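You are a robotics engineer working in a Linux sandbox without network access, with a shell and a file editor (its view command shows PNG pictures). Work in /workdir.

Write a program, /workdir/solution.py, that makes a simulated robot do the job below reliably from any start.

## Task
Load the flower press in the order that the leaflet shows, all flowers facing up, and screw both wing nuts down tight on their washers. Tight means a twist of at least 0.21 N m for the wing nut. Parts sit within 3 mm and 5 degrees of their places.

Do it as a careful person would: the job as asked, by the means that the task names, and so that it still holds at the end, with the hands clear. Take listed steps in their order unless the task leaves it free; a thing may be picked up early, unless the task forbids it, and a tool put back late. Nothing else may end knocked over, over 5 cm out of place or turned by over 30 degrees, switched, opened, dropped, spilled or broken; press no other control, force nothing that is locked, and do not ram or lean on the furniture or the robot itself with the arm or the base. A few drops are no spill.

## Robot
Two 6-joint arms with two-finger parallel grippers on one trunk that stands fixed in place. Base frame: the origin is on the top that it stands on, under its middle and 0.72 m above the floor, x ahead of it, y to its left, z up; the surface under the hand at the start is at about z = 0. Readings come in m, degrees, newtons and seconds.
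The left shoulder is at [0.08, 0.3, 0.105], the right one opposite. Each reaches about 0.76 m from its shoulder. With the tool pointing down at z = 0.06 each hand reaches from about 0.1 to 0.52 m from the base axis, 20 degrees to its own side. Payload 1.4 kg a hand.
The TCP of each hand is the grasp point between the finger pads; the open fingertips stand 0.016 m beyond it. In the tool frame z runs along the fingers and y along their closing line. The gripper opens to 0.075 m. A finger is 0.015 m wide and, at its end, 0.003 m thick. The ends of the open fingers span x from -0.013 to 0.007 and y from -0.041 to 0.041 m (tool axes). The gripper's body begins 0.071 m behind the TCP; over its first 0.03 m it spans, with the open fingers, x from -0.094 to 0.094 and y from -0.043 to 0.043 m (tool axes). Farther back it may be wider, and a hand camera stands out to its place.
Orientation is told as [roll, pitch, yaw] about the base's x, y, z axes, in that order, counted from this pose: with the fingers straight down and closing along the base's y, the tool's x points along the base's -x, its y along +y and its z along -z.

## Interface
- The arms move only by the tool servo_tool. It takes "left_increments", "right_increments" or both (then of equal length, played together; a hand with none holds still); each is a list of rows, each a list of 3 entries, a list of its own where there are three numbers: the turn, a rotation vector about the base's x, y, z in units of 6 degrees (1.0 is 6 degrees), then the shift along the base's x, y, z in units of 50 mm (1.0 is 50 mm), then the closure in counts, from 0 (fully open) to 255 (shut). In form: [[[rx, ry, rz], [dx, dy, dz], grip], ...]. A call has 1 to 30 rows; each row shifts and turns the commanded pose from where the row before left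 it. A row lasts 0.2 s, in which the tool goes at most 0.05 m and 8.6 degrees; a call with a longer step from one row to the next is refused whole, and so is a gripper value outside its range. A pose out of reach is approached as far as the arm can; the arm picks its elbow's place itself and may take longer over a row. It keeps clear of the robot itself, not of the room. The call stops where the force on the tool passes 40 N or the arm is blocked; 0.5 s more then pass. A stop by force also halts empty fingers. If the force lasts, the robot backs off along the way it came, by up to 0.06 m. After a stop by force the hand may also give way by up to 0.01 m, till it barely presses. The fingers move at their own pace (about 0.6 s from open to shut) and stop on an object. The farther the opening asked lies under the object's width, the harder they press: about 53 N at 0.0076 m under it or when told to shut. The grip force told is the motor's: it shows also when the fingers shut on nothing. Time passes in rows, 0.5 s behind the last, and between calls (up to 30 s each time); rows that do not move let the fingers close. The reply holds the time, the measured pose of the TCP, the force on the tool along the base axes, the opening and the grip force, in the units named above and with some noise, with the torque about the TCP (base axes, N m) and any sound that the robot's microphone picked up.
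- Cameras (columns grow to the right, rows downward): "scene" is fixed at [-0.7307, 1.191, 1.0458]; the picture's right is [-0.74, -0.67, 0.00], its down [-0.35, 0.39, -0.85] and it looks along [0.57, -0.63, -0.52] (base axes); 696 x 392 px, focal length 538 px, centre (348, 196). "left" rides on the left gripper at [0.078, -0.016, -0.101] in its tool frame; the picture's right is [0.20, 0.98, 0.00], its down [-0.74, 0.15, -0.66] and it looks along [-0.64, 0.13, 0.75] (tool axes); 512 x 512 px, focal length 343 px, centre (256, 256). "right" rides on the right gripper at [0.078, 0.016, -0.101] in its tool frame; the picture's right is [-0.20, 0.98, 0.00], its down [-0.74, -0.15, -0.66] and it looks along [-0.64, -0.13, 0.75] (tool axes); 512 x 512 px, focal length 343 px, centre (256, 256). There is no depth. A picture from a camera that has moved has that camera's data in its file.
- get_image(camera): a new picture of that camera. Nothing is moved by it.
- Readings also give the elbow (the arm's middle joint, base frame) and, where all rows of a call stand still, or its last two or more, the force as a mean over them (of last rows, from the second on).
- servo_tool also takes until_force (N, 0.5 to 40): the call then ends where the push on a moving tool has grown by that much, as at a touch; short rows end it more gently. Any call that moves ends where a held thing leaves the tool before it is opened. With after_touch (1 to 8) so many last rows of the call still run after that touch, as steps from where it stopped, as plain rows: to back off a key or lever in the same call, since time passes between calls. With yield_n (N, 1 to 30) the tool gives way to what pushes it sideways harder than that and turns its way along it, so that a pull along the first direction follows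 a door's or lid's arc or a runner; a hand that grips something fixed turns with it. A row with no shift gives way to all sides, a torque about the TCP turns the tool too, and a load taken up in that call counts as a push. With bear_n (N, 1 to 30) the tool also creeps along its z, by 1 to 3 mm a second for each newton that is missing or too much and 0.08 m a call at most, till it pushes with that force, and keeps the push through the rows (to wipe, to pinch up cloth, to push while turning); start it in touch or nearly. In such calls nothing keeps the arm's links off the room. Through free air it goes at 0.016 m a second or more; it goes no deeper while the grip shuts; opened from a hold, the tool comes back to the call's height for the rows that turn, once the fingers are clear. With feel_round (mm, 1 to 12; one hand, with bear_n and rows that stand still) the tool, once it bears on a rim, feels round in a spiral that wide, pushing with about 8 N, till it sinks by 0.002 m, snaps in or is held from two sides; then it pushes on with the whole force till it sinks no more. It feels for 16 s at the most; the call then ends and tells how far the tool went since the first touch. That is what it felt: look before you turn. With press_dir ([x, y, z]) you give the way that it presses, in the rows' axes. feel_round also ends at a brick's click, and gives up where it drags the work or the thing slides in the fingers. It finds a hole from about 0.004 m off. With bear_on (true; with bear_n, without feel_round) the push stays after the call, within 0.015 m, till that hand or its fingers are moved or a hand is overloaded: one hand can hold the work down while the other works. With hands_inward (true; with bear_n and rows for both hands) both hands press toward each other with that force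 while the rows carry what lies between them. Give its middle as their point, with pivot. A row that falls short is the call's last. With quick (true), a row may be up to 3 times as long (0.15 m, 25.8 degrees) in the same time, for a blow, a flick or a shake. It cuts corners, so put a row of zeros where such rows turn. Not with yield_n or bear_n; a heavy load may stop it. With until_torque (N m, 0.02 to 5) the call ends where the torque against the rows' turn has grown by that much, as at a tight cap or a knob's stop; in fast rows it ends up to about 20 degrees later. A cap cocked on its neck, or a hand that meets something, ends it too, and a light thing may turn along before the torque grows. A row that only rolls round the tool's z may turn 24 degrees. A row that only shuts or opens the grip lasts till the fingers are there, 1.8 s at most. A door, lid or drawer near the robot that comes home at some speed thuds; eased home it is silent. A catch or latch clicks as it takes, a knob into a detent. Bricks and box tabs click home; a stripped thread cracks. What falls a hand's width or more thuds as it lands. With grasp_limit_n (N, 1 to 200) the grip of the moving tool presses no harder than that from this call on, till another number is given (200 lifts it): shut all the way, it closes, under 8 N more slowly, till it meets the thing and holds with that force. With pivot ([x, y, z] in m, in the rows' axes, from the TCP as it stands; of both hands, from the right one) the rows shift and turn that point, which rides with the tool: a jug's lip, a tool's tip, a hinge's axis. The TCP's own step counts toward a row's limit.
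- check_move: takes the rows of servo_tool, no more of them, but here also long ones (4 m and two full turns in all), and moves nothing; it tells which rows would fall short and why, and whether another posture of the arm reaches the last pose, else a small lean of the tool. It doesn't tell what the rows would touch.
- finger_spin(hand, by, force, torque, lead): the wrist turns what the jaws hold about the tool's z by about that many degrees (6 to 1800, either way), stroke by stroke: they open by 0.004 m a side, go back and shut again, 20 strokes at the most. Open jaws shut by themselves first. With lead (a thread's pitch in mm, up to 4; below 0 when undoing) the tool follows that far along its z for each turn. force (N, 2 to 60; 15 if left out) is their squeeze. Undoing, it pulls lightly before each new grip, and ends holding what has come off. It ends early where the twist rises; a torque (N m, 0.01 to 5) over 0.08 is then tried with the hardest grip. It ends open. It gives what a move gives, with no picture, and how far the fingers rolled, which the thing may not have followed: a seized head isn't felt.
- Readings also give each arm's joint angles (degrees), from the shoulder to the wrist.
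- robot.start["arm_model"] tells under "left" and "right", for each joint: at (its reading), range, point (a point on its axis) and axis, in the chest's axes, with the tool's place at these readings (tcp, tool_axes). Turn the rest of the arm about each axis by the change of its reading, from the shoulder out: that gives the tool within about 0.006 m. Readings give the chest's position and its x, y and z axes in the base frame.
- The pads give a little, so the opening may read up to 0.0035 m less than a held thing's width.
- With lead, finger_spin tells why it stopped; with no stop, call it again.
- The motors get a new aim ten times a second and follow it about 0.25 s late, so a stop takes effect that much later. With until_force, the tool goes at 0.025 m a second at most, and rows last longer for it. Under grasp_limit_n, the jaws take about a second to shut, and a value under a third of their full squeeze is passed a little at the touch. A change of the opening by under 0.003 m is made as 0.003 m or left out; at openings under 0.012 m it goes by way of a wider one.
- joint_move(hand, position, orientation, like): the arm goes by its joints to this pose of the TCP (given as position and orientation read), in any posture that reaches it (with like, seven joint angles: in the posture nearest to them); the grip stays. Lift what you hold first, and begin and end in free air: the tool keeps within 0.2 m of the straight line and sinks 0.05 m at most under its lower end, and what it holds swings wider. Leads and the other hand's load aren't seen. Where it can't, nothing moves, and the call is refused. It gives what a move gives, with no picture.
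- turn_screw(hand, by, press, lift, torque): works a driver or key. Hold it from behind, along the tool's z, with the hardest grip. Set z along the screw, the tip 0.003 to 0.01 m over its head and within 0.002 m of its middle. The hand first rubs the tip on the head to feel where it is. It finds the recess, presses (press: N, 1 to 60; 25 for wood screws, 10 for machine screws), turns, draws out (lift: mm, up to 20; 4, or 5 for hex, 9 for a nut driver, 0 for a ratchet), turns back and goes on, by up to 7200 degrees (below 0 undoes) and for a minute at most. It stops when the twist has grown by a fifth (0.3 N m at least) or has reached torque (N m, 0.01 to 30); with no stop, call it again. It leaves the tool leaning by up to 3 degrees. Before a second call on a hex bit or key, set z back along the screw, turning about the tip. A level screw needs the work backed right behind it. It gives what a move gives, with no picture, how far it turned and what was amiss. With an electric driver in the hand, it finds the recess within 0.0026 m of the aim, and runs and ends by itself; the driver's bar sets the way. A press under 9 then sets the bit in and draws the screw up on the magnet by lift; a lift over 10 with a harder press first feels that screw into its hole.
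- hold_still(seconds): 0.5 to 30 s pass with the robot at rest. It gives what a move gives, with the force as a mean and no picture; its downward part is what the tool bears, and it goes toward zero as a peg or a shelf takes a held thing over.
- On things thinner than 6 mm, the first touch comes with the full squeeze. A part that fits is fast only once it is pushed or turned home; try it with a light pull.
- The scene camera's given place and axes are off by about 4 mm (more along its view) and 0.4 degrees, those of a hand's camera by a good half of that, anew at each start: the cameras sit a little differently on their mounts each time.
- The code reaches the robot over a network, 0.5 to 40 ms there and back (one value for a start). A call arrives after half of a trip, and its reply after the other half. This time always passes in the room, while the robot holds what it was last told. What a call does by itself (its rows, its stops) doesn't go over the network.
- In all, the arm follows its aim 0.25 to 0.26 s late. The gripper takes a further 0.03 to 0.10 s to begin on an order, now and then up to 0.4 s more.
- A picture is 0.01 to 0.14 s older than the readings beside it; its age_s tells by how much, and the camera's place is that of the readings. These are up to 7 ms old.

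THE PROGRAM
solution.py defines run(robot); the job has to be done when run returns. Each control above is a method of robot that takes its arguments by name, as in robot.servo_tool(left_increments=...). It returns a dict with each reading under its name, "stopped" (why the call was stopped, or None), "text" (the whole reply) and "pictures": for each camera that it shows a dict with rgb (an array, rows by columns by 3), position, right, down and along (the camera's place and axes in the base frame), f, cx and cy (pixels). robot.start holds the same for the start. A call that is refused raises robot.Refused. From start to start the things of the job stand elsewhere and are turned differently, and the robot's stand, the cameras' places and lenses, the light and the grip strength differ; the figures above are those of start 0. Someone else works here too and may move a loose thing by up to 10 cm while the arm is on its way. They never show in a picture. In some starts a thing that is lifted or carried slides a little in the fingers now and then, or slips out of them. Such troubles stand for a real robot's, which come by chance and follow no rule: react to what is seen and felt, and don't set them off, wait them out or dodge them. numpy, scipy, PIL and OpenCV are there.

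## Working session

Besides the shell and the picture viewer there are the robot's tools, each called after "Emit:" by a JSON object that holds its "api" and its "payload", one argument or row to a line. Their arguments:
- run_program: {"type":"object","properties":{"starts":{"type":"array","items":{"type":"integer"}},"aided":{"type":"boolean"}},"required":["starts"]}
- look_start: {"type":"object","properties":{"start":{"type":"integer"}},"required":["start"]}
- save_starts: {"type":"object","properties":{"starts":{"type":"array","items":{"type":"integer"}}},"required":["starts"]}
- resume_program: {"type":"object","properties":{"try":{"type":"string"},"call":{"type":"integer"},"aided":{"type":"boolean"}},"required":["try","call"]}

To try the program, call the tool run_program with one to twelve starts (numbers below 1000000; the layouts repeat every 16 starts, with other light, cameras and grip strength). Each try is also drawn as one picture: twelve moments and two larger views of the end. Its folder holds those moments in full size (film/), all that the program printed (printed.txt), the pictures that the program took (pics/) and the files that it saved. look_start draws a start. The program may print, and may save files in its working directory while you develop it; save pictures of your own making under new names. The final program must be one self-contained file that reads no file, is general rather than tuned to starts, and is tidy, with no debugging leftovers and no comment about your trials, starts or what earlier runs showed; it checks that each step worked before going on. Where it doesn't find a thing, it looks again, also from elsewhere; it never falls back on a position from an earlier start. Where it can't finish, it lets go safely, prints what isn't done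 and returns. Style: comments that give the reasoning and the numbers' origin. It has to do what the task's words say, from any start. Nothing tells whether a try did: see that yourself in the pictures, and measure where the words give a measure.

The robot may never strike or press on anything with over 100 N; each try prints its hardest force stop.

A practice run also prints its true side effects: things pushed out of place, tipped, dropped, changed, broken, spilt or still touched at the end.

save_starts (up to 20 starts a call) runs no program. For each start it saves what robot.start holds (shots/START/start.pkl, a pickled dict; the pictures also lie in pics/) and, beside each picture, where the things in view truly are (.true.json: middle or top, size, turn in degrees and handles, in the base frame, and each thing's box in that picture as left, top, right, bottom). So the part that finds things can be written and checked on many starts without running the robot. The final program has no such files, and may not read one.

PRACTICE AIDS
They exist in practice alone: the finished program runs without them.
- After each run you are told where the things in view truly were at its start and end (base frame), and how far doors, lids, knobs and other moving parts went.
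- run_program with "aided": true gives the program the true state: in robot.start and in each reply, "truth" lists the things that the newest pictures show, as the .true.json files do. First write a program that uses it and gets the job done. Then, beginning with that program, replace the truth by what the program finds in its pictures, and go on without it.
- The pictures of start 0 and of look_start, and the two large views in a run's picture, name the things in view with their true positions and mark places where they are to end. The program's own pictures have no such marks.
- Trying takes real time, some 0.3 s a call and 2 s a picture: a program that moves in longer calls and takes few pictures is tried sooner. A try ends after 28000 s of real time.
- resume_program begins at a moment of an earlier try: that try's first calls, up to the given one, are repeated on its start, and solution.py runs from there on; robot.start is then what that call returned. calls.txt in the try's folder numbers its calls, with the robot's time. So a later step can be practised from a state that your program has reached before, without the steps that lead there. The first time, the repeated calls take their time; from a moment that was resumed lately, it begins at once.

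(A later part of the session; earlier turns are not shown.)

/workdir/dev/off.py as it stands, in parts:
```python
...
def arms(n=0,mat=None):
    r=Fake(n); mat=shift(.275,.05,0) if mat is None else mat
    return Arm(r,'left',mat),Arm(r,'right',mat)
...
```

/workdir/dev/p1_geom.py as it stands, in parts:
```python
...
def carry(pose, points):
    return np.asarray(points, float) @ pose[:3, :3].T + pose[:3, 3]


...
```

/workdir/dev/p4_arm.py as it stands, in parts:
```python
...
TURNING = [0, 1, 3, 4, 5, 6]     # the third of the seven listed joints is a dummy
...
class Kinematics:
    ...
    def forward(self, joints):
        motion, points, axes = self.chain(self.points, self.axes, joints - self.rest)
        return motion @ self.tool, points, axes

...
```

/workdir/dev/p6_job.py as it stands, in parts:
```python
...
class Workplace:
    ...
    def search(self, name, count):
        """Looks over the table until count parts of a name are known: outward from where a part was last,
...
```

```bash
cd /workdir/dev; cat p7_press.py
```

```text
# ---------------------------------------------------------------------------
# The job
# ---------------------------------------------------------------------------

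TRIES = 6                        # of each step
# From where the leaflet is read: x, y, z, yaw and pitch for the left arm, mirrored for the right.
READING = ((0.02, 0.20, 0.39, -30, 62), (0.00, 0.20, 0.39, -45, 62), (-0.03, 0.20, 0.35, -15, 70),
           (-0.03, 0.15, 0.35, -35, 70))

# The job asks for 0.21 N m. Up to 0.47 the fingers stay on the wings and the thread takes no harm.
TIGHT = 0.36
SQUEEZE_PER_TWIST = 40           # N per N m: the wings pry the fingers apart, which tells the twist a second time
FORK = 0.015                     # the fingers' opening beside the hub, which is 13.8 mm across
FORK_LAG = 33                    # degrees that they then turn before their edges meet the wings
STROKE = 195                     # degrees: half a turn of the nut, and a run-up
PITCH = 1 * MM                   # of the thread


class Job(Workplace):
    def persist(self, what, step, done):
        """Repeats a step until a look shows that it has worked."""
        for _ in range(TRIES):
            try:
                step()
            except Trouble as trouble:
                self.recover(trouble)
            if done():
                self.stray = None
                debug('DONE', what, self.main.reply['time_s'])
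                return
        raise Trouble(f"{what} has failed {TRIES} times")

    def survey(self):
        for arm in (self.helper, self.main):
            for view in self.calibrate(arm):
                self.note(view, "pad", [RAIL_TOP + 3 * MM])
        view = self.press_view()
        base = Fit(SHEET, shift(0, 0, BASE_TOP) @ self.press, [view], (0, 0, 1, 2 * MM, 2 * MM, 0), (8, 6, 4, 2.5))
        self.press = shift(0, 0, -BASE_TOP) @ base.pose
        self.measure_press(view)

    def read_order(self):
        """The layers as the leaflet shows them, from the bottom up."""
        for arm in (self.main, self.helper):
            self.use(arm).rise()
            arm.swing(0)
            order = None
            for x, y, z, yaw, pitch in READING:
                goal = tool_pose((x, y * arm.side, z), yaw * arm.side, pitch)
                if order is None and arm.room(goal) > JOINT_MARGIN:
                    arm.move(goal)
                    order = read_leaflet(arm.look())
            arm.swing(0)
            if order:
                return order
        raise Trouble("the leaflet can't be read")

    # -- strips and washers --------------------------------------------------

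    def enter_bolts(self, seat, depth):
        """Brings the held part, which is to end at seat, onto the bolts until their tips are depth into it."""
        arm, part = self.main, self.main.load
        holes = carry(seat, part.holes)

        def at(height):
            return shift(0, 0, BOLT_TOP + height - holes[0, 2]) @ seat @ inverse(part.in_hand)

        def entered():
            now = carry(self.track(arm), part.holes)
            debug('entered', (now - holes)[:, :2].ravel() * 1e3, (now[:, 2] - BOLT_TOP) * 1e3)
            return np.abs(now - holes)[:, :2].max(), now[:, 2].max() < BOLT_TOP - depth / 2

        arm.travel(at(8 * MM))
        for _ in range(6):
            self.track(arm)
            arm.settle(at(2 * MM), carry(part.in_hand, part.holes), 0.6 * MM, 1.2 * MM)
            arm.move(at(-depth), 0.02)
            aside, deep = entered()
            if aside < 1.5 * MM and not deep:
                arm.move(at(-depth - MM), 0.02)
                aside, deep = entered()
            if aside < 3 * MM and deep:
                return
            arm.move(at(6 * MM), 0.03)
        raise Trouble(f"the {part.name} does not go onto the bolts")

    def slide_down(self, seat):
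        """Lowers the held part along the bolts until the fingertips all but touch the stack, and lets go."""
        arm, part = self.main, self.main.load
        goal = seat @ inverse(part.in_hand)
        lowest = carry(goal, np.vstack(finger_shape(part.width, [(0, 2)]).pieces))[:, 2].min()
        gap, start = max(self.top - lowest, 0) + MM, arm.pose[2, 3] - goal[2, 3]
        # In one long move the hand would stray sideways by 2 mm, more than the holes' clearance.
        for height in np.linspace(start, gap, max(int((start - gap) / 0.012), 0) + 2)[1:]:
            arm.move(shift(0, 0, height) @ goal, 0.05)
        self.release(arm)

    def lies_on_stack(self, strip, seat, view):
        """Whether a picture shows a strip's face and outline at seat, with both bolts standing out of it."""
        fit = Fit(strip.shape, seat, [view], [0.1, 0.1, 1, MM, MM, 0.2 * MM], (4, 2.5, 1.5))
        bolts = [self.fit_bolts(view, seat[2, 3], [side]).support for side in (-1, 1)]
        debug('placed', strip.name, sp(inverse(seat) @ fit.pose), round(fit.support, 2), print_on(view, fit.pose)[0], np.array(bolts))
        return fit.support > 0.36 and min(bolts) > 0.25 and print_on(view, fit.pose)[0] == strip.name

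    def add_layer(self, name):
        model, let_go = Strip(name), False

        def seat():
            return shift(0, 0, self.top + model.thickness) @ self.press

        def step():
            nonlocal let_go
            let_go, strip = False, self.find(name)
            self.take(strip)
            if strip.in_hand[1, 1] < 0:   # it could only be taken the other way round
                strip.in_hand = strip.in_hand @ turn(EZ, 180)
            self.enter_bolts(seat(), 4.5 * MM)
            self.slide_down(seat())
            let_go = True

        def done():
            # One that has slipped out may have fallen onto the bolts. One that was let go there gets more looks.
            for aside in (0, 0.04, -0.04)[:3 if let_go else 1]:
                view = self.press_view(aside)
                if self.lies_on_stack(model, seat(), view):
                    self.top += model.thickness
                    self.measure_press(view)
                    return True
            if let_go:
                self.stray, self.hint = name, np.zeros(3)
            return False

        self.hint = np.zeros(3)
        self.persist(f"laying the {name}", step, done)
        self.left[name] -= 1

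    def add_washer(self, side):
        model = Washer()

        def step():
            washer = self.find("washer")
            self.take(washer)
            held = tool_pose(np.zeros(3), -90 * self.main.side) @ washer.in_hand
            seat = shift(self.bolt(side)[:2], self.top + washer.thickness) @ turn(EZ, heading(held[:3, 0]))
            self.enter_bolts(seat, 3.5 * MM)
            self.slide_down(seat)

        def done():
            self.main.aim_opening(0.06)
            view, seat = self.press_view(), shift(self.bolt(side)[:2], self.top + model.thickness)
            fit = Fit(Shape(WASHER.pieces), seat, [view], [1, 1, 0, MM, MM, MM])
            debug('washer', sp(inverse(seat) @ fit.pose), round(fit.support, 2))
            self.measure_press(view)
            model.pose = fit.pose
            return fit.support > 0.45 and apart(seat, fit.pose) < 4 * MM

        self.turn_to(side)
        self.hint = self.bolt(side) - 0.1 * EX
        self.persist("putting a washer on", step, done)
        self.fitted.append(model)
        self.left["washer"] -= 1

    # -- wing nuts -----------------------------------------------------------

    def study(self, nut):
        """One picture leaves it open which way a nut lies, so it is looked at from two sides, and a third if need be."""
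        spot, views, relief = carry(nut.pose, 8 * MM * EZ), [], self.relief(loose=False)
        for _ in range(3):
            view = self.look_at(spot, views, CARRY_HEIGHT)
            if view is None:
                break
            views.append(view)
            if len(views) > 1:
                found = [Nut().seen(nut.refit(views, nut.ROUGH), view)]
                found += [other for view in views for other in find_nuts(view, relief, spot[2], views, spot)]
                best = max(found, key=lambda other: other.support)
                debug('study', len(views), [(round(o.tilt), round(o.support, 2)) for o in found], sp(best.pose)[3:], round(heading(best.pose[:3, 0])))
                nut.pose, nut.support = best.pose, best.support
                if best.support > 0.5:
                    break
        if nut.support < 0.45:
            self.mistaken.append(shift(spot))
            raise Lost(nut, "does not show where it was believed to be")
        if nut.tilt < 20:
            nut.pose = shift(nut.pose[:3, 3]) @ turn(EZ, nut.wings)
        resting = nut.resting(nut.pose, relief)
        debug('studied', round(nut.tilt), round(np.degrees(nut.pose[2, 0])), (resting - nut.pose)[2, 3] * 1e3)
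        if apart(resting, nut.pose) < 2 * MM:
            nut.pose = resting

    def stand_up(self, arm, nut, side):
        """Has an arm set a lying nut down on the lid, where the main arm reaches it, on the rim of its seat
        and as nearly upright as the hand can hold it there. Returns whether it found a way to."""
        def tipped(spot, tilt, yaw):
            rim = HUB_RADIUS * abs(np.sin(np.radians(tilt)))
            return shift(spot[:2], self.top + rim + 0.5 * MM) @ turn(EZ, yaw) @ turn(EX, tilt)

        nut.grip = self.choose(arm, nut, nut.useful_grips(nut.pose))
        if nut.grip is None:
            return False
        relief = self.relief(without=nut)
        in_hand = inverse(nut.grip.tool(relief)) @ nut.pose
        spots = [self.bolt(share * side) for share in (0.45, 0, -0.45)]
        spots = spots[:1] + [spot for spot in spots[1:] if self.main.distance(spot) < UPRIGHT_REACH - 0.02]
        way = min((1, -1), key=lambda way: (tipped(spots[0], 30 * way, 0) @ inverse(in_hand))[2, 2])
        yaws = sorted(range(-180, 180, 15), key=lambda yaw: abs(wrap(yaw - nut.wings)))
        places = [tipped(spot, tilt * way, yaw) for tilt in range(15, 41, 5) for spot in spots for yaw in yaws]
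        place = self.first_place(arm, nut, in_hand, places, relief)
        if place is None:
            return False
        debug('upright at', round(angle_between(place[:3, 2], EZ)), round(tool_yaw(place @ inverse(in_hand))), place[:2, 3] * 1e3)
        self.pick(arm, nut.grip)
        self.lay(arm, self.first_place(arm, nut, nut.in_hand, [place] + places, relief, place))
        nut.pose = shift(nut.pose[:2, 3], self.top) @ turn(EZ, nut.wings)
        return True

    def bring_nut_nearer(self, nut):
        """Has either arm move a nut to a place from which the main arm can take it by the wings,
        even if it falls 8 mm and 12 degrees off."""
        def suits(place):
            middle, tilt = carry(place, HUB_HEIGHT * EZ), 0 if nut.tilt < 20 else Nut.TILTS[0]
            wings = heading(np.cross(EZ, place[:3, 2]) if tilt else place[:3, 0])
            poses = (nut.resting(shift(middle) @ turn(EZ, wings + 12 * by) @ shift(0, 8 * MM * off, 0)
                                 @ turn(EX, tilt) @ shift(0, 0, -HUB_HEIGHT), relief)
                     for by, off in ((0, 0), (-1, -1), (1, 1), (-1, 1), (1, -1)))
            return all(self.suits_main(nut.useful_grips(pose), pose, relief) for pose in poses)

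        relief = self.relief(without=nut)
        if not any(self.move_part(arm, nut, suits) for arm in self.nearest(nut.pose[:3, 3])):
            self.mistaken.append(nut.pose)
            raise Lost(nut, "lies where neither hand gets at it")

    def take_nut(self, side):
        """Ends with a nut upright between the fingers. The nuts lie on their sides, and the hand can't
        lean far enough to take one like that and screw it on, so it is first stood up on the lid."""
        for _ in range(5):
            nut = self.find("wing nut")
            self.study(nut)
            if nut.tilt < 20:
                grip = self.choose(self.main, nut, nut.useful_grips(nut.pose))
                if grip:
                    self.pick(self.main, grip)
                    return nut
            elif any(self.stand_up(arm, nut, side) for arm in self.nearest(nut.pose[:3, 3])):
                continue
            self.bring_nut_nearer(nut)
        raise Trouble("the wing nut does not come to stand upright")

    def fork(self, side, height, yaw):
        """The hand over a nut whose seat is at height, with the fingers' edges equally far from the bolt."""
        return tool_pose([*self.bolt(side)[:2], height + 5.5 * MM + TIP], yaw) @ shift(3.3 * MM, 0, 0)

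    def stroke_start(self, side):
        """The yaw from which the wrist can make a whole stroke, with the camera on the robot's side."""
        def possible(start):
            return all(self.main.room(self.fork(side, height, start - back)) > JOINT_MARGIN + 2
                       for back in (0, STROKE / 2, STROKE + 12) for height in (BOLT_TOP + 0.01, self.top))

        start = next(filter(possible, sorted(range(0, 210, 3), key=lambda start: abs(start - STROKE / 2))), None)
        if start is None:
            raise Trouble("the wrist has too little room at the bolt")
        return start

    def stroke(self, poses, start, degrees, **options):
        """Turns clockwise through poses(yaw), 7.4 degrees a row after a gentle first one."""
        turns = np.linspace(min(3.5, degrees / 3), degrees, max(int(np.ceil((degrees - 3.5) / 7.4)) + 1, 3))
        return self.main.follow([poses(start - turned) for turned in [*turns, degrees]], **options)

    def seen_on_bolt(self, side, nut):
        """Whether the nut shows squarely on the bolt. With its axis known, one picture tells its height."""
        views, spread = [self.main.look()], (0, 0, 8, 0.2 * MM, 0.2 * MM, MM)
        best = None
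        if nut.pose is not None:
            guesses = [shift(self.bolt(side)[:2], nut.pose[2, 3] + up * MM) @ turn(EZ, nut.wings + by)
                       for up in (0, -1, 1) for by in (0, -8, 8)]
            best = best_fit(NUT, guesses, views, spread, (4, 2.5, 1.5), 0.55)
        if best is None or best.support < 0.45:
            guesses = [shift(self.bolt(side)[:2], height) @ turn(EZ, wings) for wings in range(0, 180, 12)
                       for height in np.linspace(self.top + WASHER_THICKNESS, BOLT_TOP, 4)]
            best = best_fit(NUT, guesses, views, spread, (4, 2.5, 1.5), 0.6)
        debug('on bolt', round(best.pose[2, 3] * 1e3, 1), round(heading(best.pose[:3, 0])), round(best.support, 2), 'expected', nut.pose is not None and (round(nut.pose[2, 3] * 1e3, 1), round(nut.wings)))
        if best.support > 0.34:      # a bare bolt gives 0.25 at most; brass against wood 0.42 at least
            nut.pose = best.pose
        return best.support > 0.34

    def start_thread(self, side, start):
        """Sets an upright nut on a bolt's tip and gives it half a turn under a light push."""
        def at(height, yaw=start):
            wings = heading((tool_pose(np.zeros(3), yaw) @ nut.in_hand)[:3, 0])
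            return shift(self.bolt(side)[:2], BOLT_TOP + height) @ turn(EZ, wings) @ inverse(nut.in_hand)

        arm, nut = self.main, self.take_nut(side)
        # Brass shows poorly against the lid's wood, so its place in the hand is measured over the mat.
        arm.travel(tool_pose((0, 0.16 * arm.side, CARRY_HEIGHT), start - 90))
        self.track(arm)
        arm.travel(at(0.012) @ shift(-0.012, 0, 0))   # a little aside, so that it does not hide the bolt
        self.measure_press(arm.look(), [side])
        arm.move(at(6 * MM), 0.05)
        miss = arm.settle(at(1.5 * MM), carry(nut.in_hand, nut.holes), 0.5 * MM, MM)
        # It sinks 1.5 mm onto the tapered tip. The arm is soft: aiming 4 mm lower pushes with about 10 N.
        for height in (-1.5 * MM, -4 * MM):
            arm.move(at(height), 0.02)
        debug('on tip', round(miss, 1), (carry(arm.pose @ nut.in_hand, np.zeros(3)) - self.bolt(side)) * 1e3, arm.force)
        self.stroke(lambda yaw: at(-5.5 * MM, yaw), start, 180)
        debug('turned', (carry(arm.pose @ nut.in_hand, np.zeros(3)) - self.bolt(side)) * 1e3, arm.force, arm.torque)
        arm.move(arm.pose, 0.02)
        nut.pose, arm.load = arm.pose @ nut.in_hand, None
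        arm.set_opening(MAX_OPENING)
        return nut

    def twist(self):
        """What the wrist's motors feel about the upright, in N m, friction included."""
        self.main.send([self.main.aim] * 2)
        return self.main.torque[2]

    def fork_stroke(self, side, nut, start):
        """Gripping the wing tips, the fingers slip at 0.3 N m. So they straddle the hub like a fork and
        push the wings round with their edges, for half a turn or until the twist has risen to TIGHT."""
        def poses(yaw):
            return self.fork(side, max(nut.pose[2, 3] - PITCH / 4, self.top + WASHER_THICKNESS), yaw)

        def first_yaw():
            # Closing 15 degrees short of the wings, the fingers can't press on a nut that is already tight.
            return min(start, start + 8 - (start + 8 - (nut.wings - FORK_LAG + 15)) % 180)

        arm, end = self.main, start - STROKE
        arm.aim_opening(MAX_OPENING)
        arm.travel(poses(first_yaw()))
        if not self.seen_on_bolt(side, nut):
            raise Lost(nut, "is not on its bolt")
        if abs(wrap(first_yaw() - tool_yaw(arm.pose))) > 20:
            return
        yaw = first = first_yaw()
        arm.settle(poses(first), [[0, side * 0.01, TIP] for side in (-1, 1)], level=0.9 * MM, tries=4)
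        arm.set_opening(FORK, grasp_limit_n=HARDEST)
        if arm.opening < FORK + 3 * MM:
            stopped = self.stroke(poses, first, first - end, until_torque=0.15)
            felt, yaw = [self.twist()], first + wrap(tool_yaw(arm.pose) - first + 100) - 100
            debug('stroke', round(first), round(yaw), stopped, arm.torque, arm.squeeze, arm.opening, arm.force)
            seated = stopped or arm.squeeze > 0.08 * SQUEEZE_PER_TWIST
            nut.free_twists += [] if seated else felt
            while seated:
                by_wrist = np.mean(felt[-2:]) - np.median(nut.free_twists or [0.11])
                debug('  twist', round(yaw), round(by_wrist, 2), arm.squeeze, arm.opening, (arm.pose[:3, 3] - poses(yaw)[:3, 3]) * 1e3)
                # Both readings mislead once the hand has been pushed off the bolt's axis.
                if np.linalg.norm((arm.pose - poses(yaw))[:2, 3]) > 3.5 * MM and arm.squeeze > 0.2 * SQUEEZE_PER_TWIST:
                    break
                nut.tight = (by_wrist + arm.squeeze / SQUEEZE_PER_TWIST) / 2 > TIGHT
                if nut.tight or yaw < end - 8 or arm.opening > FORK + 4.5 * MM:
                    break
                self.stroke(poses, yaw, 4)
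                felt, yaw = felt + [self.twist()], yaw - 4
        turned = max(wrap(nut.wings - FORK_LAG - first + 15, 180) - 15 + first - yaw, 0)
        nut.pose = nut.pose @ shift(0, 0, -PITCH * turned / 360) @ turn(EZ, -turned)
        arm.set_opening(MAX_OPENING)

    def screw_down(self, side, nut, start):
        """It has 5 mm of thread to go: ten strokes, and two or three to tighten."""
        for _ in range(20):
            self.fork_stroke(side, nut, start)
            if nut.tight:
                return
        raise Trouble("the wing nut does not come tight")

    def add_nut(self, side):
        def step():
            nonlocal nut
            self.use(self.main).aim_opening(MAX_OPENING)
            self.main.travel(self.fork(side, BOLT_TOP + 0.01, start))
            if not self.seen_on_bolt(side, nut):
                nut = self.start_thread(side, start)
            self.screw_down(side, nut, start)

        self.turn_to(side)
        nut, start = Nut(), self.stroke_start(side)
        debug('start', self.main.hand, start)
        self.hint = self.bolt(side) * 0.5 - 0.11 * EX
        self.persist("screwing a wing nut on", step, lambda: nut.tight)
        self.fitted.append(nut)
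        self.left["wing nut"] -= 1
        return nut

    def prove_nut(self, side, nut):
        """Tries a nut once more with a fresh hold. Drawing the second one down may have eased the first."""
        self.turn_to(side)
        self.use(self.main)
        nut.tight = False
        self.persist("tightening a wing nut again", lambda: self.screw_down(side, nut, self.stroke_start(side)),
                     lambda: nut.tight)

    def work(self):
        self.survey()
        order = self.read_order()
        checkpoint(self, 'read')
        for name in order:
            self.add_layer(name)
        checkpoint(self, 'lid')
        for side in (-1, 1):
            self.add_washer(side)
        checkpoint(self, 'washers')
        self.nuts()

    def nuts(self):
        first = self.add_nut(1)
        checkpoint(self, 'nut')
        self.prove_nut(-1, self.add_nut(-1))
        self.prove_nut(1, first)

    def withdraw(self):
        """Leaves both hands empty, raised and away from the press."""
        for arm in sorted(self.arms, key=lambda arm: arm is not self.active):
            for step in (self.put_down, self.open_hand, self.park):
                try:
                    step(arm)
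                except Trouble as trouble:
                    print(f"While the {arm.hand} arm withdrew, {trouble}.")

    def put_down(self, arm):
        """With no free place for a held part, it is lowered to just above what lies under it."""
        if arm.load:
            arm.move(arm.load.resting(arm.pose @ arm.load.in_hand, self.relief(), 2 * MM) @ inverse(arm.load.in_hand), 0.05)

    @staticmethod
    def open_hand(arm):
        arm.load = None
        arm.set_opening(MAX_OPENING)


def run(robot):
    job = None
    try:
        job = Job(robot)
        job.work()
        print("The press is loaded as the leaflet shows, and both wing nuts are tight.")
    except Trouble as trouble:
        print(f"Not finished: {trouble}.")
        if job:
            print("Still to be fitted:", ", ".join(f"{count} x {name}" for name, count in job.left.items() if count))
    if job:
        job.withdraw()
```

```bash
cd /workdir/dev; cat rp.sh lg.py off.py; ./rp.sh 032_start117 563 574 420; tail -n 12 ../runs/032_start117/debug.txt | cut -c1-220; cat ../runs/032_start117/printed.txt | tail -n 12
```

```text
#!/bin/bash
# rp.sh run from to
awk -v a=$2 -v b=$3 '/^#/{n=substr($1,2)+0} n>=a&&n<=b' /workdir/runs/$1/replies.txt | sed -E "s/(left|right)_//g; s/\| wrist_torque[^|]*//; s/\| (left|right) joints allow.*//; s/stopped=None //; s/servo_tool \{'increments': //; s/gripper_width/w/; s/finger_force/ff/; s/position/p/; s/orientation/o/; s/joint angles/j/; s/time_s/t/" | paste - - | sed 's/\t */ /' | cut -c1-${4:-300}
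import sys,pickle,glob,cv2,numpy as np
# lg.py run cols scale idx[:x0,y0,x1,y1] ...
exec(open('/workdir/dev/off.py').read()); log=load(sys.argv[1]); cols,scale=int(sys.argv[2]),float(sys.argv[3]); ims=[]
for a in sys.argv[4:]:
    k,_,box=a.partition(':'); d=log[int(k)]; im=pic(d)[...,::-1]
    if box: x0,y0,x1,y1=map(int,box.split(',')); im=im[y0:y1,x0:x1]
    im=cv2.resize(np.ascontiguousarray(im),None,fx=scale,fy=scale,interpolation=cv2.INTER_AREA if scale<1 else cv2.INTER_CUBIC)
    cv2.putText(im,'%s %s'%(k,d['tag']),(4,14),0,.5,(0,255,0),1); ims.append(im)
h=max(i.shape[0] for i in ims); w=max(i.shape[1] for i in ims); rows=(len(ims)+cols-1)//cols
S=np.zeros((rows*h,cols*w,3),np.uint8)
for k,im in enumerate(ims): S[k//cols*h:k//cols*h+im.shape[0],k%cols*w:k%cols*w+im.shape[1]]=im
cv2.imwrite('/tmp/s.png',S)
import sys,pickle,glob,json
import numpy as np
exec(''.join(open(p).read() for p in sorted(glob.glob('/workdir/dev/p[0-9]*_*.py'))))
np.set_printoptions(linewidth=200,suppress=True,precision=2)
class Fake:
    def __init__(s,n): s.start=pickle.load(open(f'/workdir/shots/{n}/start.pkl','rb'))
def arms(n=0,mat=None):
    r=Fake(n); mat=shift(.275,.05,0) if mat is None else mat
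    return Arm(r,'left',mat),Arm(r,'right',mat)
def load(run):
    f=open(glob.glob(f'/workdir/runs/{run}/log.pkl' if '_' in run else f'/workdir/runs/{run}*/log.pkl')[0],'rb'); out=[]
    try:
        while 1: out.append(pickle.load(f))
    except (EOFError,pickle.UnpicklingError): pass
    return out[0] if isinstance(out[0],list) else out
def pic(d): return d['rgb'] if d['rgb'].ndim==3 else cv2.imdecode(d['rgb'],1)
def views(run,idx=None):
    out=[]; log=load(run)
    for d in (log if idx is None else [log[k] for k in idx]):
        v=View(dict(rgb=pic(d),f=d['f'],cx=d['centre'][0]+.5,cy=d['centre'][1]+.5,right=EX,down=EY,along=EZ,position=np.zeros(3)))
        v.pose,v.tool,v.d=d['pose'],d['tool'],d; v.clear&=~grown(finger_shape(d['opening']).mask(v,v.tool),3); v.clear[385:]=False; out.append(v)
    return out

def draw(v,items,scale=2,box=None):
    im=cv2.resize(v.rgb.astype(np.uint8)[...,::-1].copy(),None,fx=scale,fy=scale,interpolation=cv2.INTER_CUBIC)
    for shape,pose in items:
        _,px,n=shape.outline(v,pose)
        for p,m,ok in zip(px,n,v.shows(px)):
            q=(p+.5)*scale-.5; cv2.circle(im,tuple(np.round(q*16).astype(int).tolist()),12,(0,255,0) if ok else (0,0,255),-1,cv2.LINE_AA,4)
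    if box is not None: x0,y0,x1,y1=(np.array(box)*scale).astype(int); im=im[max(y0,0):y1,max(x0,0):x1]
    return im
def sheet(ims,cols):
    h=max(i.shape[0] for i in ims); w=max(i.shape[1] for i in ims); rows=(len(ims)+cols-1)//cols
    S=np.zeros((rows*h,cols*w,3),np.uint8)
    for k,im in enumerate(ims): S[k//cols*h:k//cols*h+im.shape[0],k%cols*w:k%cols*w+im.shape[1]]=im
    cv2.imwrite('/tmp/s.png',S)
def show(t): return np.r_[np.degrees(t[:3]),t[3:]*1e3]
def sp(T): return show(twist_between(np.eye(4),T))
def debug(*a): print('     ',*a)
def loadall(p):
    f=open(p,'rb'); out=[]
    try:
        while 1: out.append(pickle.load(f))
    except (EOFError,pickle.UnpicklingError): pass
    return out
def scatter(pts,xr,yr,size=(250,220)):
    im=np.full((size[1],size[0],3),255,np.uint8); f=lambda x,y:(int((x-xr[0])/(xr[1]-xr[0])*size[0]),int((yr[1]-y)/(yr[1]-yr[0])*size[1]))
    cv2.line(im,f(xr[0],0),f(xr[1],0),(180,)*3); cv2.line(im,f(0,yr[0]),f(0,yr[1]),(180,)*3)
    for y in(-.5,.5): cv2.line(im,f(xr[0],y),f(xr[1],y),(230,)*3)
    for x,y,c in pts: cv2.circle(im,f(x,y),2,cv2.cvtColor(np.uint8([[[c*47%180,255,200]]]),cv2.COLOR_HSV2BGR)[0,0].tolist(),-1)
    cv2.rectangle(im,(0,0),(size[0]-1,size[1]-1),(0,0,0)); return im
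def job_from(path,robot=None):
    class U(pickle.Unpickler):
        def persistent_load(s,k): return robot if k=='robot' else globals()[k[2:]]
        def find_class(s,m,n): return globals()[n] if n in globals() and m not in('numpy','builtins') and not m.startswith('numpy') else super().find_class(m,n)
    return U(open(path,'rb')).load()[1]
def mk(d):
    v=View(dict(rgb=pic(d),f=d['f'],cx=d['centre'][0]+.5,cy=d['centre'][1]+.5,right=EX,down=EY,along=EZ,position=np.zeros(3)))
    v.pose,v.tool,v.d=d['pose'],d['tool'],d; v.clear&=~grown(finger_shape(d['opening']).mask(v,v.tool),3); v.clear[385:]=False; return v
#563 ([0.33, -2.17, 89.74, 135.97, -150.73, -2.99], 14, 0)} t: 664.0 | p: [0.3232, -0.2502, 0.1028] | o: [0.0, -10.6, 91.7] | force: [-6.2, 0.3, -3.0] | w: 0.075 | ff: 0.0 | j: [13.4, -0.9, 0.0, 109.3, 69.4, 79.6, -78.1] 
#564 get_image {'camera': 'right'} 
#565 ([-3.55, 7.86, -138.55, -85.75, -223.99, 27.61], 20, 0)} t: 668.9 | p: [0.2381, -0.4741, 0.1329] | o: [0.2, -0.3, -44.9] | force: [-4.2, 4.0, -1.9] | w: 0.075 | ff: 0.0 | j: [-44.5, 4.2, 0.0, 98.4, 77.0, 89.8, 0.4] 
#566 check_move {'increments': ([-1.2, -10.39, -106.18, -172.87, -279.75, -21.52], 3, 0)} every row is in reach
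#567 ([-0.55, -10.29, -107.2, -51.62, -279.05, -22.95], 16, 0)} t: 672.7 | p: [0.1836, 0.1958, 0.1071] | o: [0.2, -11.3, -61.9] | force: [-1.5, 0.5, 0.2] | w: 0.075 | ff: 0.2 | j: [41.7, -25.7, 0.0, 127.5, 67.5, 86.4, -19.8] 
#568 ([0.42, 0.88, 1.48, -120.28, 1.85, 0.69], 6, 0)} t: 674.5 | p: [0.066, 0.1938, 0.1085] | o: [-0.6, -11.5, -62.0] | force: [0.5, -1.6, 2.0] | w: 0.075 | ff: 0.0 | j: [83.9, -39.4, 0.0, 133.2, 75.3, 93.7, 21.5] 
#569 get_image {'camera': 'left'} 
#570 ([-0.44, -0.9, -1.75, 121.93, -0.94, -0.4], 8, 0)} t: 676.0 | p: [0.1199, 0.198, 0.1058] | o: [0.4, -10.7, -60.6] | force: [-1.8, 1.2, -4.1] | w: 0.075 | ff: 0.0 | j: [60.3, -35.6, 0.0, 132.5, 72.4, 90.4, -0.3] | left hand out of reach, approached as far as the arm can: row 4 (row 4: the arm would meet the robot's body; short by 0.007 m and 0.0 degrees) 
#571 ([-0.47, -0.09, -0.72, 67.65, -0.0, -0.81], 5, 0)} t: 676.7 | p: [0.12, 0.1975, 0.106] | o: [0.4, -10.8, -61.3] | force: [-0.8, 0.3, -3.2] | w: 0.075 | ff: 0.1 | j: [60.3, -35.6, 0.0, 132.4, 72.3, 90.2, -0.9] | left hand out of reach, approached as far as the arm can: row 1 (row 1: the arm would meet the robot's body; short by 0.009 m and 0.0 degrees) 
#572 ([0.0, 0.0, 0.0, 0.0, 0.0, 0.0], 1, 0)} t: 677.5 | p: [0.12, 0.1975, 0.1061] | o: [0.4, -10.9, -61.3] | force: [-1.3, 1.8, -2.4] | mean force: [-1.09, 1.7, -2.81] | w: 0.075 | ff: 0.0 | j: [60.3, -35.5, 0.0, 132.4, 72.3, 90.2, -1.0] 
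#573 ([-0.52, -0.14, -0.62, 67.56, 0.06, -0.72], 5, 0)} t: 678.2 | p: [0.12, 0.197, 0.1062] | o: [0.4, -10.9, -61.3] | force: [-1.8, 2.0, -2.3] | w: 0.075 | ff: 0.1 | j: [60.3, -35.5, 0.0, 132.4, 72.3, 90.2, -1.0] | left hand out of reach, approached as far as the arm can: row 1 (row 1: the arm would meet the robot's body; short by 0.008 m and 0.0 degrees) 
#574 ([0.0, 0.0, 0.0, 0.0, 0.0, 0.0], 1, 0)} t: 678.9 | p: [0.2381, -0.4737, 0.1332] | o: [0.2, -0.2, -45.4] | force: [-2.4, 2.2, -1.4] | mean force: [-2.2, 2.29, -1.44] | w: 0.075 | ff: 0.0 | j: [-44.5, 4.3, 0.0, 98.3, 77.2, 89.8, 0.8] 
[109 #476] upright at 40 -60 [  0.65 -37.78]
[109 #479] look 110 r straddle [ 0.41 -0.04  0.03 -3.08  1.2  -0.68]
[110 #479] hover wing nut [  81.23 -100.04  -60.97  -87.02   35.85   15.4 ] 0.53 [ 2.12  0.77  0.75 -1.42  0.21 -0.15] [ 0.41  0.48  0.18 -2.35  0.74 -0.16] [ 0.8 -0.7  2.7]
[110 #483] look 111 r straddle UNFIXED
[111 #483] down wing nut [ 81.3  -99.76 -60.62 -85.82  35.66  15.37] 0.54 [-0.21  0.06  0.33  1.2  -0.19 -0.03] [-0.17  0.04  0.01  0.34 -0.14 -0.24] [-0.6  5.5 -0.9]
[111 #485] closed 0.0315 56.3 [0.  4.9 4.1]
[111 #486] look 112 r pick UNFIXED
[112 #486] gripped [-0.2   1.19 -0.71  0.99 -0.11 -0.26] 0.5 [-79.    78.73 -64.15  -6.52   0.51  15.16]
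[120 #531] note wing nut [ 60.47  92.97  77.16  -4.09 -38.99  57.84] 0.45 60 2 False
[120 #531] note wing nut [  2.1   -1.28 111.15  -4.77 -30.72  50.87] 0.43 60 2 False
[120 #531] note wing nut [  1.7   -0.85 110.81  -3.85 -31.15  50.33] 0.43 59 2 False
[128 #570] RECOVER the left arm cannot follow its path
Trying again: the wing nut does not show where it was believed to be.
Trying again: the left arm cannot follow its path.
Not finished: the left arm cannot follow its path.
Still to be fitted: 2 x wing nut
While the left arm withdrew, the left arm cannot follow its path.
```

```bash
cd /workdir/runs; for r in 032_start112 032_start118 032_start120 032_start114 032_start119; do echo $r; grep -n "out of reach" $r/replies.txt | grep -v check_move | sed -E "s/(left|right)_//g; s/\| wrist_torque[^|]*//; s/stopped=None //; s/gripper_width/w/; s/finger_force/ff/; s/position/p/; s/orientation/o/; s/joint angles/j/; s/time_s/t/; s/hand out of reach, approached as far as the arm can//; s/\| force[^|]*//" | grep " p: " | cut -c1-260 | head -n 5; done; grep -n "grip\|hover\|RECOVER\|look" 032_start119/debug.txt | tail -n 9 | cut -c1-250
```

```text
032_start112
1230:   t: 770.7 | p: [0.1327, 0.1993, 0.1067] | o: [-0.8, -11.1, -58.4] | w: 0.075 | ff: 0.1 | j: [53.5, -34.5, 0.0, 131.7, 71.7, 88.2, -4.8] | left : row 2 (row 2: the arm would meet the robot's body; short by 0.004 m and 0.0 degrees) | left joints allow a t
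1444:   t: 920.9 | p: [0.1404, 0.2034, 0.1064] | o: [-1.2, -10.7, -57.4] | w: 0.075 | ff: 0.0 | j: [49.6, -33.5, 0.0, 131.4, 71.7, 87.4, -7.7] | left : row 2 (row 2: the arm would meet the robot's body; short by 0.011 m and 0.0 degrees) | left joints allow a t
2218:   t: 1421.9 | p: [0.1318, 0.1992, 0.1082] | o: [-1.1, -11.2, -58.9] | w: 0.075 | ff: 0.0 | j: [53.5, -34.6, 0.0, 131.5, 72.0, 87.8, -5.2] | left : row 2 (row 2: the arm would meet the robot's body; short by 0.004 m and 0.0 degrees) | left joints allow a 
2544:   t: 1631.3 | p: [0.1261, 0.2067, 0.1076] | o: [-0.3, -9.6, -55.6] | w: 0.075 | ff: 0.0 | j: [54.3, -35.3, 0.0, 131.9, 73.8, 89.5, -1.3] | left : row 4 (row 4: the arm would meet the robot's body; short by 0.011 m and 0.0 degrees) | left joints allow a t
032_start118
1092:   t: 646.1 | p: [0.1273, 0.1978, 0.1072] | o: [-2.0, -10.8, -59.5] | w: 0.0751 | ff: 0.0 | j: [54.5, -34.4, 0.0, 131.6, 72.2, 87.1, -4.9] | left : row 3 (row 3: the arm would meet the robot's body; short by 0.038 m and 1.0 degrees) | left joints allow a 
2270:   t: 1376.7 | p: [0.1333, 0.1979, 0.1068] | o: [-2.1, -11.0, -60.4] | w: 0.0751 | ff: 0.0 | j: [52.4, -33.8, 0.0, 131.5, 71.6, 86.4, -7.9] | left : row 2 (row 2: the arm would meet the robot's body; short by 0.007 m and 0.0 degrees) | left joints allow a
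2418:   t: 1470.7 | p: [0.135, 0.198, 0.1067] | o: [-2.1, -10.9, -60.3] | w: 0.0751 | ff: 0.0 | j: [51.7, -33.4, 0.0, 131.4, 71.6, 86.3, -8.5] | left : row 2 (row 2: the arm would meet the robot's body; short by 0.009 m and 0.0 degrees) | left joints allow a t
032_start120
1436:   t: 865.1 | p: [0.1554, 0.3505, 0.108] | o: [0.4, -14.4, 82.6] | w: 0.0748 | ff: 0.2 | j: [-28.0, -39.8, 0.0, 133.2, 78.5, 102.0, 53.8] | left : row 1 (row 1: the arm would meet the robot's body; short by 0.005 m and 0.0 degrees) | left joints allow a t
1448:   t: 868.5 | p: [0.1263, 0.3648, 0.1108] | o: [0.9, -14.9, 83.2] | w: 0.0748 | ff: 0.0 | j: [-43.0, -44.3, 0.0, 134.0, 79.4, 100.3, 39.4] | left : row 3 (row 3: the arm would meet the robot's body; short by 0.006 m and 0.0 degrees) | left joints allow a 
1774:   t: 1072.6 | p: [0.0751, -0.3884, 0.1065] | o: [-0.4, -7.6, -89.7] | w: 0.075 | ff: 0.2 | j: [-81.5, -39.3, 0.0, 133.7, 78.2, 91.5, 8.2] | right : row 4 (row 4: the arm would meet the robot's body; short by 0.004 m and 0.0 degrees) | right joints allow 
1856:   t: 1128.2 | p: [0.1705, -0.2564, 0.1036] | o: [2.2, -7.7, 31.7] | w: 0.075 | ff: 0.0 | j: [20.6, -31.9, 0.0, 131.5, 73.3, 86.4, -11.0] | right : row 1 (row 1: the arm would meet the robot's body; short by 0.003 m and 0.0 degrees) | right joints allow a
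2236:   t: 1357.6 | p: [0.1279, 0.3653, 0.1081] | o: [1.1, -15.0, 84.5] | w: 0.0748 | ff: 0.0 | j: [-42.2, -43.9, 0.0, 134.5, 78.9, 100.8, 41.4] | left : row 3 (row 3: the arm would meet the robot's body; short by 0.009 m and 0.0 degrees) | left joints allow a
032_start114
032_start119
40:[15 #52] look 16 l read_order UNFIXED
44:[16 #54] grip left pad True 15 0 [-20.33 145.04  27.83] 41
45:[16 #57] look 17 l straddle [0.32 0.22 0.07 2.22 4.96 0.44]
46:[17 #57] hover pad [  0.26  -0.17   0.04  -0.16 144.98  19.01] 0.71 [ 0.12 -0.14  0.1  -0.16 -0.06 -0.13] [0.39 0.16 0.29 1.65 6.02 0.51] [ 0.03 -2.    2.8 ]
49:[19 #62] gripped [-0.17  0.09  0.79  0.72 -2.48 -0.17] 0.72 [  -1.2  -165.13    0.11  -19.3    -2.86   13.32]
58:[23 #82] grip left pink True 28 0 [ -41.53 -226.86   26.86] 11
59:[23 #85] look 24 l straddle [  1.95  -0.24   0.52   7.04 -15.81  -3.65]
60:[24 #85] hover pink [  -2.97   -2.04   -1.64    5.66 -214.81   10.94] 0.26 [-2.87 -1.93 -1.7   6.02 12.02 -6.28] [  1.31  -0.32   1.19   8.16 -13.97   0.18] [-3.93 13.33 -2.8 ]
61:[24 #85] RECOVER the pink is not where it was seen
```

```bash
cd /workdir/dev; cat > /tmp/b.py <<'E'
exec(open('/workdir/dev/off.py').read())
import re
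L,R=arms()
print(np.degrees(L.kin.limits).round(), L.kin.points)
def gap(a,j):
    tool,p,_=a.kin.forward(j); c=carry(tool,[0.09,-.016*a.side,-.11])
    u=p[2]-p[1]; s=np.clip((c-p[1])@u/(u@u),0,1); return np.linalg.norm(c-p[1]-s*u)*1e3,s
bad=[];good=[]
for f in glob.glob('/workdir/runs/03[0-2]*/replies.txt'):
    for l in open(f):
        m=re.search(r'(left|right)_joint angles: (\[[^\]]*\])',l)
        if not m: continue
        a=L if m[1]=='left' else R; j=np.radians(np.array(eval(m[2]))[TURNING])
        if np.degrees(j[2])<120 and 'body' not in l: continue
        (bad if "robot's body" in l else good).append((*gap(a,j),*np.degrees(j),a.side))
bad=np.array(bad);good=np.array(good)
print(np.unique(bad.round(0),axis=0)[::2]); print(len(good)); print(good[np.argsort(good[:,0])][:60:5].round(0)); print(np.percentile(good[:,0],[1,2,5,10,50]))
E
python3 /tmp/b.py
```

```text
[[-148.  173.]
 [ -88.  118.]
 [  32.  175.]
 [ -88.   88.]
 [   2.  178.]
 [-118.  118.]] [[0.06 0.3  0.06]
 [0.08 0.3  0.1 ]
 [0.1  0.3  0.37]
 [0.35 0.3  0.37]
 [0.39 0.3  0.3 ]
 [0.35 0.3  0.26]]
[[ 47.   0.  21. -32. 132.  73.  86. -11.  -1.]
 [ 47.   0.  60. -36. 132.  72.  90.  -1.   1.]
 [ 48.   0.  50. -34. 131.  72.  87.  -8.   1.]
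 [ 48.   0.  52. -33. 131.  72.  86.  -8.   1.]
 [ 48.   0.  54. -34. 132.  72.  87.  -5.   1.]
 [ 51.   0. -82. -39. 134.  78.  92.   8.  -1.]
 [107.   0. -42. -44. 134.  79. 101.  41.   1.]
 [116.   0. -54. -35. 128.  83.  83. -51.  -1.]
 [132.   0. -28. -40. 133.  78. 102.  54.   1.]]
2083
[[ 46.   0.  21. -32. 131.  74.  86. -11.  -1.]
 [ 50.   0. -64. -38. 129.  78.  88.  -6.  -1.]
 [ 51.   0. -60. -38. 128.  79.  91.  -2.  -1.]
 [ 51.   0. -59. -38. 129.  80.  92.   1.  -1.]
 [ 52.   0. -63. -37. 128.  78.  88.  -5.  -1.]
 [ 53.   0.  84. -39. 132.  70.  98.   5.   1.]
 [ 54.   0.  62. -38. 128.  78.  91.   1.   1.]
 [ 58.   0.  22. -33. 127.  74.  90.  -7.  -1.]
 [ 61.   0.  42. -28. 129.  70.  87. -14.   1.]
 [ 63.   0.   8. -21. 143.  40.  91.   3.   1.]
 [ 64.   0.   9. -21. 142.  40.  92.   3.   1.]
 [ 65.   0.   8. -21. 142.  40.  91.   3.   1.]]
[ 51.97  61.45  69.82  75.57 131.55]
```

```bash
cd /workdir/dev; ./rp.sh 032_start119 80 90 330; python3 lg.py 032_start119 2 0.8 23 24; ls ../runs/032_start119; grep -n "t: 1\|^#8[2-6]" ../runs/032_start119/calls.txt | head -3
```

```text
#80 ([6.54, -0.1, 0.86, -2.93, 29.77, 6.08], 2, 31)} t: 107.5 | p: [0.2822, 0.12, 0.1086] | o: [-2.9, -6.1, -90.7] | force: [4.0, -4.2, 1.6] | w: 0.0663 | ff: 0.0 | j: [41.8, 7.6, 0.0, 99.4, 71.2, 83.5, -48.9] 
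#81 get_image {'camera': 'left'} 
#82 check_move {'increments': ([-11.35, -23.32, 88.78, -33.53, -279.14, -73.77], 4, 31)} every row is in reach
#83 ([-9.21, -19.88, 90.5, -53.04, -221.2, -5.09], 16, 31)} t: 111.8 | p: [0.2267, -0.1018, 0.1044] | o: [5.5, -27.6, -4.3] | force: [-2.4, 10.9, -2.7] | w: 0.0663 | ff: 0.2 | j: [72.8, 36.4, 0.0, 61.1, 77.4, 117.6, 68.6] 
#84 ([0.19, 0.08, 0.49, 23.09, -55.24, -49.38], 6, 31)} t: 113.5 | p: [0.2501, -0.1569, 0.0576] | o: [6.0, -27.6, -2.7] | force: [-3.7, 13.4, -2.8] | w: 0.0663 | ff: 0.0 | j: [72.2, 58.4, 0.0, 32.9, 84.6, 117.9, 70.0] 
#85 get_image {'camera': 'left'} 
#86 ([0.0, 0.0, 0.0, 0.0, 0.0, 0.0], 1, 0)} t: 114.7 | p: [0.2506, -0.1557, 0.057] | o: [6.3, -27.5, -2.7] | force: [-1.8, 0.1, 1.1] | mean force: [-1.35, 3.0, 0.71] | w: 0.075 | ff: 0.2 | j: [72.1, 58.3, 0.0, 33.0, 84.8, 117.9, 70.0] 
#87 ([0.0, 0.0, 0.0, 0.0, 0.0, 0.0], 1, 0)} t: 115.5 | p: [0.2381, -0.473, 0.1292] | o: [0.2, -0.3, -45.7] | force: [-0.7, 0.0, 0.1] | mean force: [-0.29, -0.34, 0.38] | w: 0.075 | ff: 0.1 | j: [-44.5, 4.1, 0.0, 99.3, 76.3, 89.8, 1.2] 
calls.txt
ck_read.pkl
debug.txt
film
film.png
log.pkl
moves.pkl
pics
printed.txt
replies.txt
solution.py
```

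View /tmp/s.png

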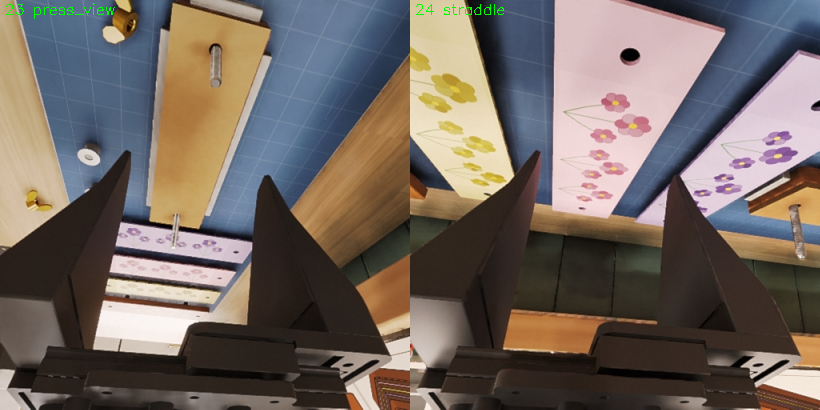

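```bash
cd /workdir/runs; for r in 03[0-2]*/; do grep -h -A2 "grip [a-z]* \(pink\|purple\|yellow\|lid\)" $r/debug.txt 2>/dev/null | awk -v r=$r '/grip /{room=$NF; g=$0} /look .* straddle/{ if (room<25) {print r, substr(g,index(g,"grip")), "|", substr($0,index($0,"straddle")+8)}; room=99}' ; done | cut -c1-170 | head -n 40; grep -n "stud\|note wing\|RECOVER\|grip .*nut" 032_start114/debug.txt | cut -c1-200 | head -n 24
```

```text
032_start119/ grip left pink True 28 0 [ -41.53 -226.86   26.86] 11 |  [  1.95  -0.24   0.52   7.04 -15.81  -3.65]
115:[53 #220] RECOVER the purple has slipped out of the left hand
193:[94 #384] note wing nut [  69.95 -114.75  -67.    -80.25   10.57   18.8 ] 0.62 185 0 False
194:[94 #384] note wing nut [ 115.59  -26.53  -18.88 -191.07  -34.52    8.94] 0.67 132 0 False
195:[94 #384] note wing nut [  69.89 -114.77  -67.    -80.24   10.53   18.85] 0.61 183 1 False
196:[94 #384] note wing nut [ 116.22  -27.24  -18.53 -191.26  -34.52    8.94] 0.67 132 1 False
197:[96 #391] study 2 [(119, np.float64(0.56)), (118, np.float64(0.57)), (118, np.float64(0.57))] [-81.16  12.96  15.  ] -117
198:[96 #391] studied 118 -1 0.2749453627116996
199:[96 #392] grip right wing nut True -30 -207 [-94.63  19.83  23.02] 18
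205:[101 #417] study 2 [(1, np.float64(0.5))] [  3.7  -37.82  49.63] -178
206:[101 #417] studied 0 0 0.3672205025587391
207:[101 #418] grip right wing nut True 0 -268 [  3.7  -37.82  71.  ] 17
255:[121 #599] study 2 [(118, np.float64(0.62)), (118, np.float64(0.62)), (120, np.float64(0.61))] [-191.82  -34.04    8.85] -25
256:[121 #599] studied 118 1 0.37250720476452587
257:[121 #602] RECOVER the wing nut lies where neither hand gets at it
259:[124 #613] note wing nut [ 122.38  -23.91  -13.75 -191.81  -33.      9.52] 0.51 81 0 False
260:[125 #618] note wing nut [   0.69   -3.76   42.04   41.94 -125.33   14.43] 0.44 36 0 False
261:[125 #618] note wing nut [ 116.27  -26.36  -15.72 -191.29  -32.01   12.27] 0.64 269 1 False
262:[125 #618] note wing nut [  -2.51   -1.58   -6.08   43.22 -125.41   14.18] 0.46 32 1 False
263:[125 #618] note wing nut [ 115.55  -26.12  -15.75 -191.53  -32.91   10.61] 0.63 255 1 False
264:[127 #626] study 2 [(6, np.float64(0.17))] [  47.79 -132.68   17.71] 42
265:[128 #629] study 3 [(13, np.float64(0.2))] [  54.67 -129.59   20.  ] 45
266:[128 #629] RECOVER the wing nut does not show where it was believed to be
268:[133 #646] note wing nut [  41.57  135.17   85.8   -27.57 -106.47   27.32] 0.46 57 0 False
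269:[135 #653] study 2 [(120, np.float64(0.33))] [ -21.26 -105.77   27.7 ] 147
```

```bash
cd /workdir/runs; for r in 0[23][0-9]*/; do grep -h "grip [a-z]* \(pink\|purple\|yellow\|lid\)" $r/debug.txt 2>/dev/null | awk -v r=$r '$NF<30{print r, $0}' ; done | cut -c1-120 | tail -n 30;  grep -h -A1 "grip [a-z]* wing nut" 0[23][0-9]*/debug.txt | grep "grip.*\[ *-1[5-9][0-9]\|grip.*\[ *-2[0-9][0-9]" | cut -c1-120 | head; cd ../dev;  python3 lg.py 032_start114 2 0.8 120 121; ./rp.sh 032_start114 599 603 300
```

```text
031_start117/ [212 #890] grip left yellow True 15 0 [ -20.85 -145.     28.63] 29
032_start112/ [22 #82] grip left pink True 28 0 [ -23.44 -226.92   26.76] 15
032_start112/ [39 #155] grip left yellow True 28 0 [ -23.16 -227.     27.71] 14
032_start112/ [54 #217] grip left purple True 15 0 [ -20.77 -145.09   31.56] 27
032_start112/ [86 #360] grip left lid True 28 0 [ -20.82 -227.     31.3 ] 13
032_start113/ [22 #83] grip left pink True 28 0 [ -41.33 -226.89   26.85] 13
032_start113/ [34 #141] grip left purple True 15 0 [ -20.8  -145.85   28.11] 22
032_start113/ [42 #178] grip left yellow True 15 0 [ -20.85 -145.     28.63] 23
032_start113/ [71 #304] grip left lid True 15 0 [ -19.55 -145.     31.8 ] 22
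032_start114/ [22 #80] grip left pink True 28 0 [ -23.38 -227.1    26.64] 13
032_start114/ [38 #159] grip left yellow True 28 0 [ -23.16 -227.     27.71] 13
032_start114/ [55 #229] grip left purple True 15 0 [ -20.47 -147.91   27.53] 29
032_start114/ [72 #303] grip left lid True 28 0 [ -20.82 -227.     31.3 ] 11
032_start115/ [22 #82] grip left pink True 28 0 [ -23.4  -226.91   26.74] 14
032_start115/ [43 #166] grip left yellow True 28 0 [ -23.16 -227.     27.71] 12
032_start115/ [55 #215] grip left purple True 15 0 [ -20.81 -145.11   27.64] 28
032_start115/ [71 #286] grip left lid True 15 0 [ -19.55 -145.     31.8 ] 27
032_start117/ [22 #82] grip left pink True 28 0 [ -23.77 -226.7    27.  ] 14
032_start117/ [39 #158] grip left yellow True 28 0 [ -23.16 -227.     27.71] 13
032_start117/ [53 #216] grip left purple True 15 0 [ -20.79 -145.58   28.13] 28
032_start117/ [69 #289] grip left lid True 28 0 [ -20.82 -227.     31.3 ] 11
032_start118/ [22 #78] grip left pink True 28 0 [ -23.97 -226.9    27.03] 15
032_start118/ [38 #151] grip left yellow True 28 0 [ -23.16 -227.     27.71] 14
032_start118/ [53 #215] grip left purple True 15 0 [ -20.73 -146.39   28.18] 24
032_start118/ [69 #283] grip left lid True 28 0 [ -20.82 -227.     31.3 ] 12
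032_start119/ [23 #82] grip left pink True 28 0 [ -41.53 -226.86   26.86] 11
032_start120/ [22 #80] grip left purple True 15 0 [ -20.84 -145.41   27.77] 29
032_start120/ [30 #122] grip left pink True 15 0 [ -20.85 -145.     28.63] 29
032_start120/ [46 #200] grip left yellow True 15 0 [ -20.85 -145.     28.63] 29
032_start120/ [75 #326] grip left lid True 15 0 [ -19.55 -145.     31.8 ] 29
[111 #462] grip left wing nut False 0 -18 [-208.44   69.91   17.82] 36
[144 #629] grip right wing nut True -25 -41 [-181.81  -30.87   17.25] 11
[94 #400] grip left wing nut True -30 21 [-196.2     7.39   17.04] 39
[119 #609] grip left wing nut False 0 -10 [-177.79  106.39   18.  ] 32
[94 #379] grip left wing nut True 40 -29 [-215.7    72.43   15.97] 25
[92 #386] grip left wing nut True -30 21 [-171.88   42.1    16.89] 38
[104 #443] grip left wing nut True 0 -14 [-163.89  104.3    16.67] 32
[134 #565] grip right wing nut False 30 -210 [-173.58  -62.7    22.13] 42
[98 #423] grip right wing nut True -25 -53 [-154.33  -99.52   16.94] 16
[112 #489] grip left wing nut True -30 3 [-188.5    30.88   16.72] 37
#599 get_image {'camera': 'left'} 
#600 ([-0.66, -0.39, -1.51, 84.94, -3.45, -0.72], 6, 0)} t: 790.9 | p: [0.1775, 0.0623, 0.0985] | o: [-2.0, -12.0, -34.1] | force: [-3.4, 4.1, -1.8] | w: 0.0749 | ff: 0.0 | j: [61.7, -3.4, 0.0, 113.1, 58.8, 93.7, 27.0] 
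#601 ([0.36, 11.15, 79.95, 61.91, 411.96, 30.74], 13, 0)} t: 794.0 | p: [0.2373, 0.4732, 0.1296] | o: [-0.8, -0.8, 44.5] | force: [-3.0, -3.0, -2.5] | w: 0.0749 | ff: 0.0 | j: [-44.8, 3.5, 0.0, 99.7, 76.0, 89.2, -0.3] 
#602 check_move {'increments': ([37.86, -24.09, 170.21, -156.3, 485.06, -104.3], 4, 0)} right hand would fall short: row 3, 4 (row 3: the arm would meet the robot's body; short by 0.015 m and 2.0 degrees; no clear posture reaches the last pose from here)
#603 ([-3.29, 0.01, 35.28, 31.4, -358.51, -33.56], 12, 0)} t: 797.0 | p: [0.2679, 0.1099, 0.0969] | o: [-2.1, 3.3, 79.2] | force: [1.5, -0.2, 0.2] | w: 0.0749 | ff: 0.1 | j: [32.8, -4.8, 0.0, 116.3, 65.3, 87.7, 112.1] 
```

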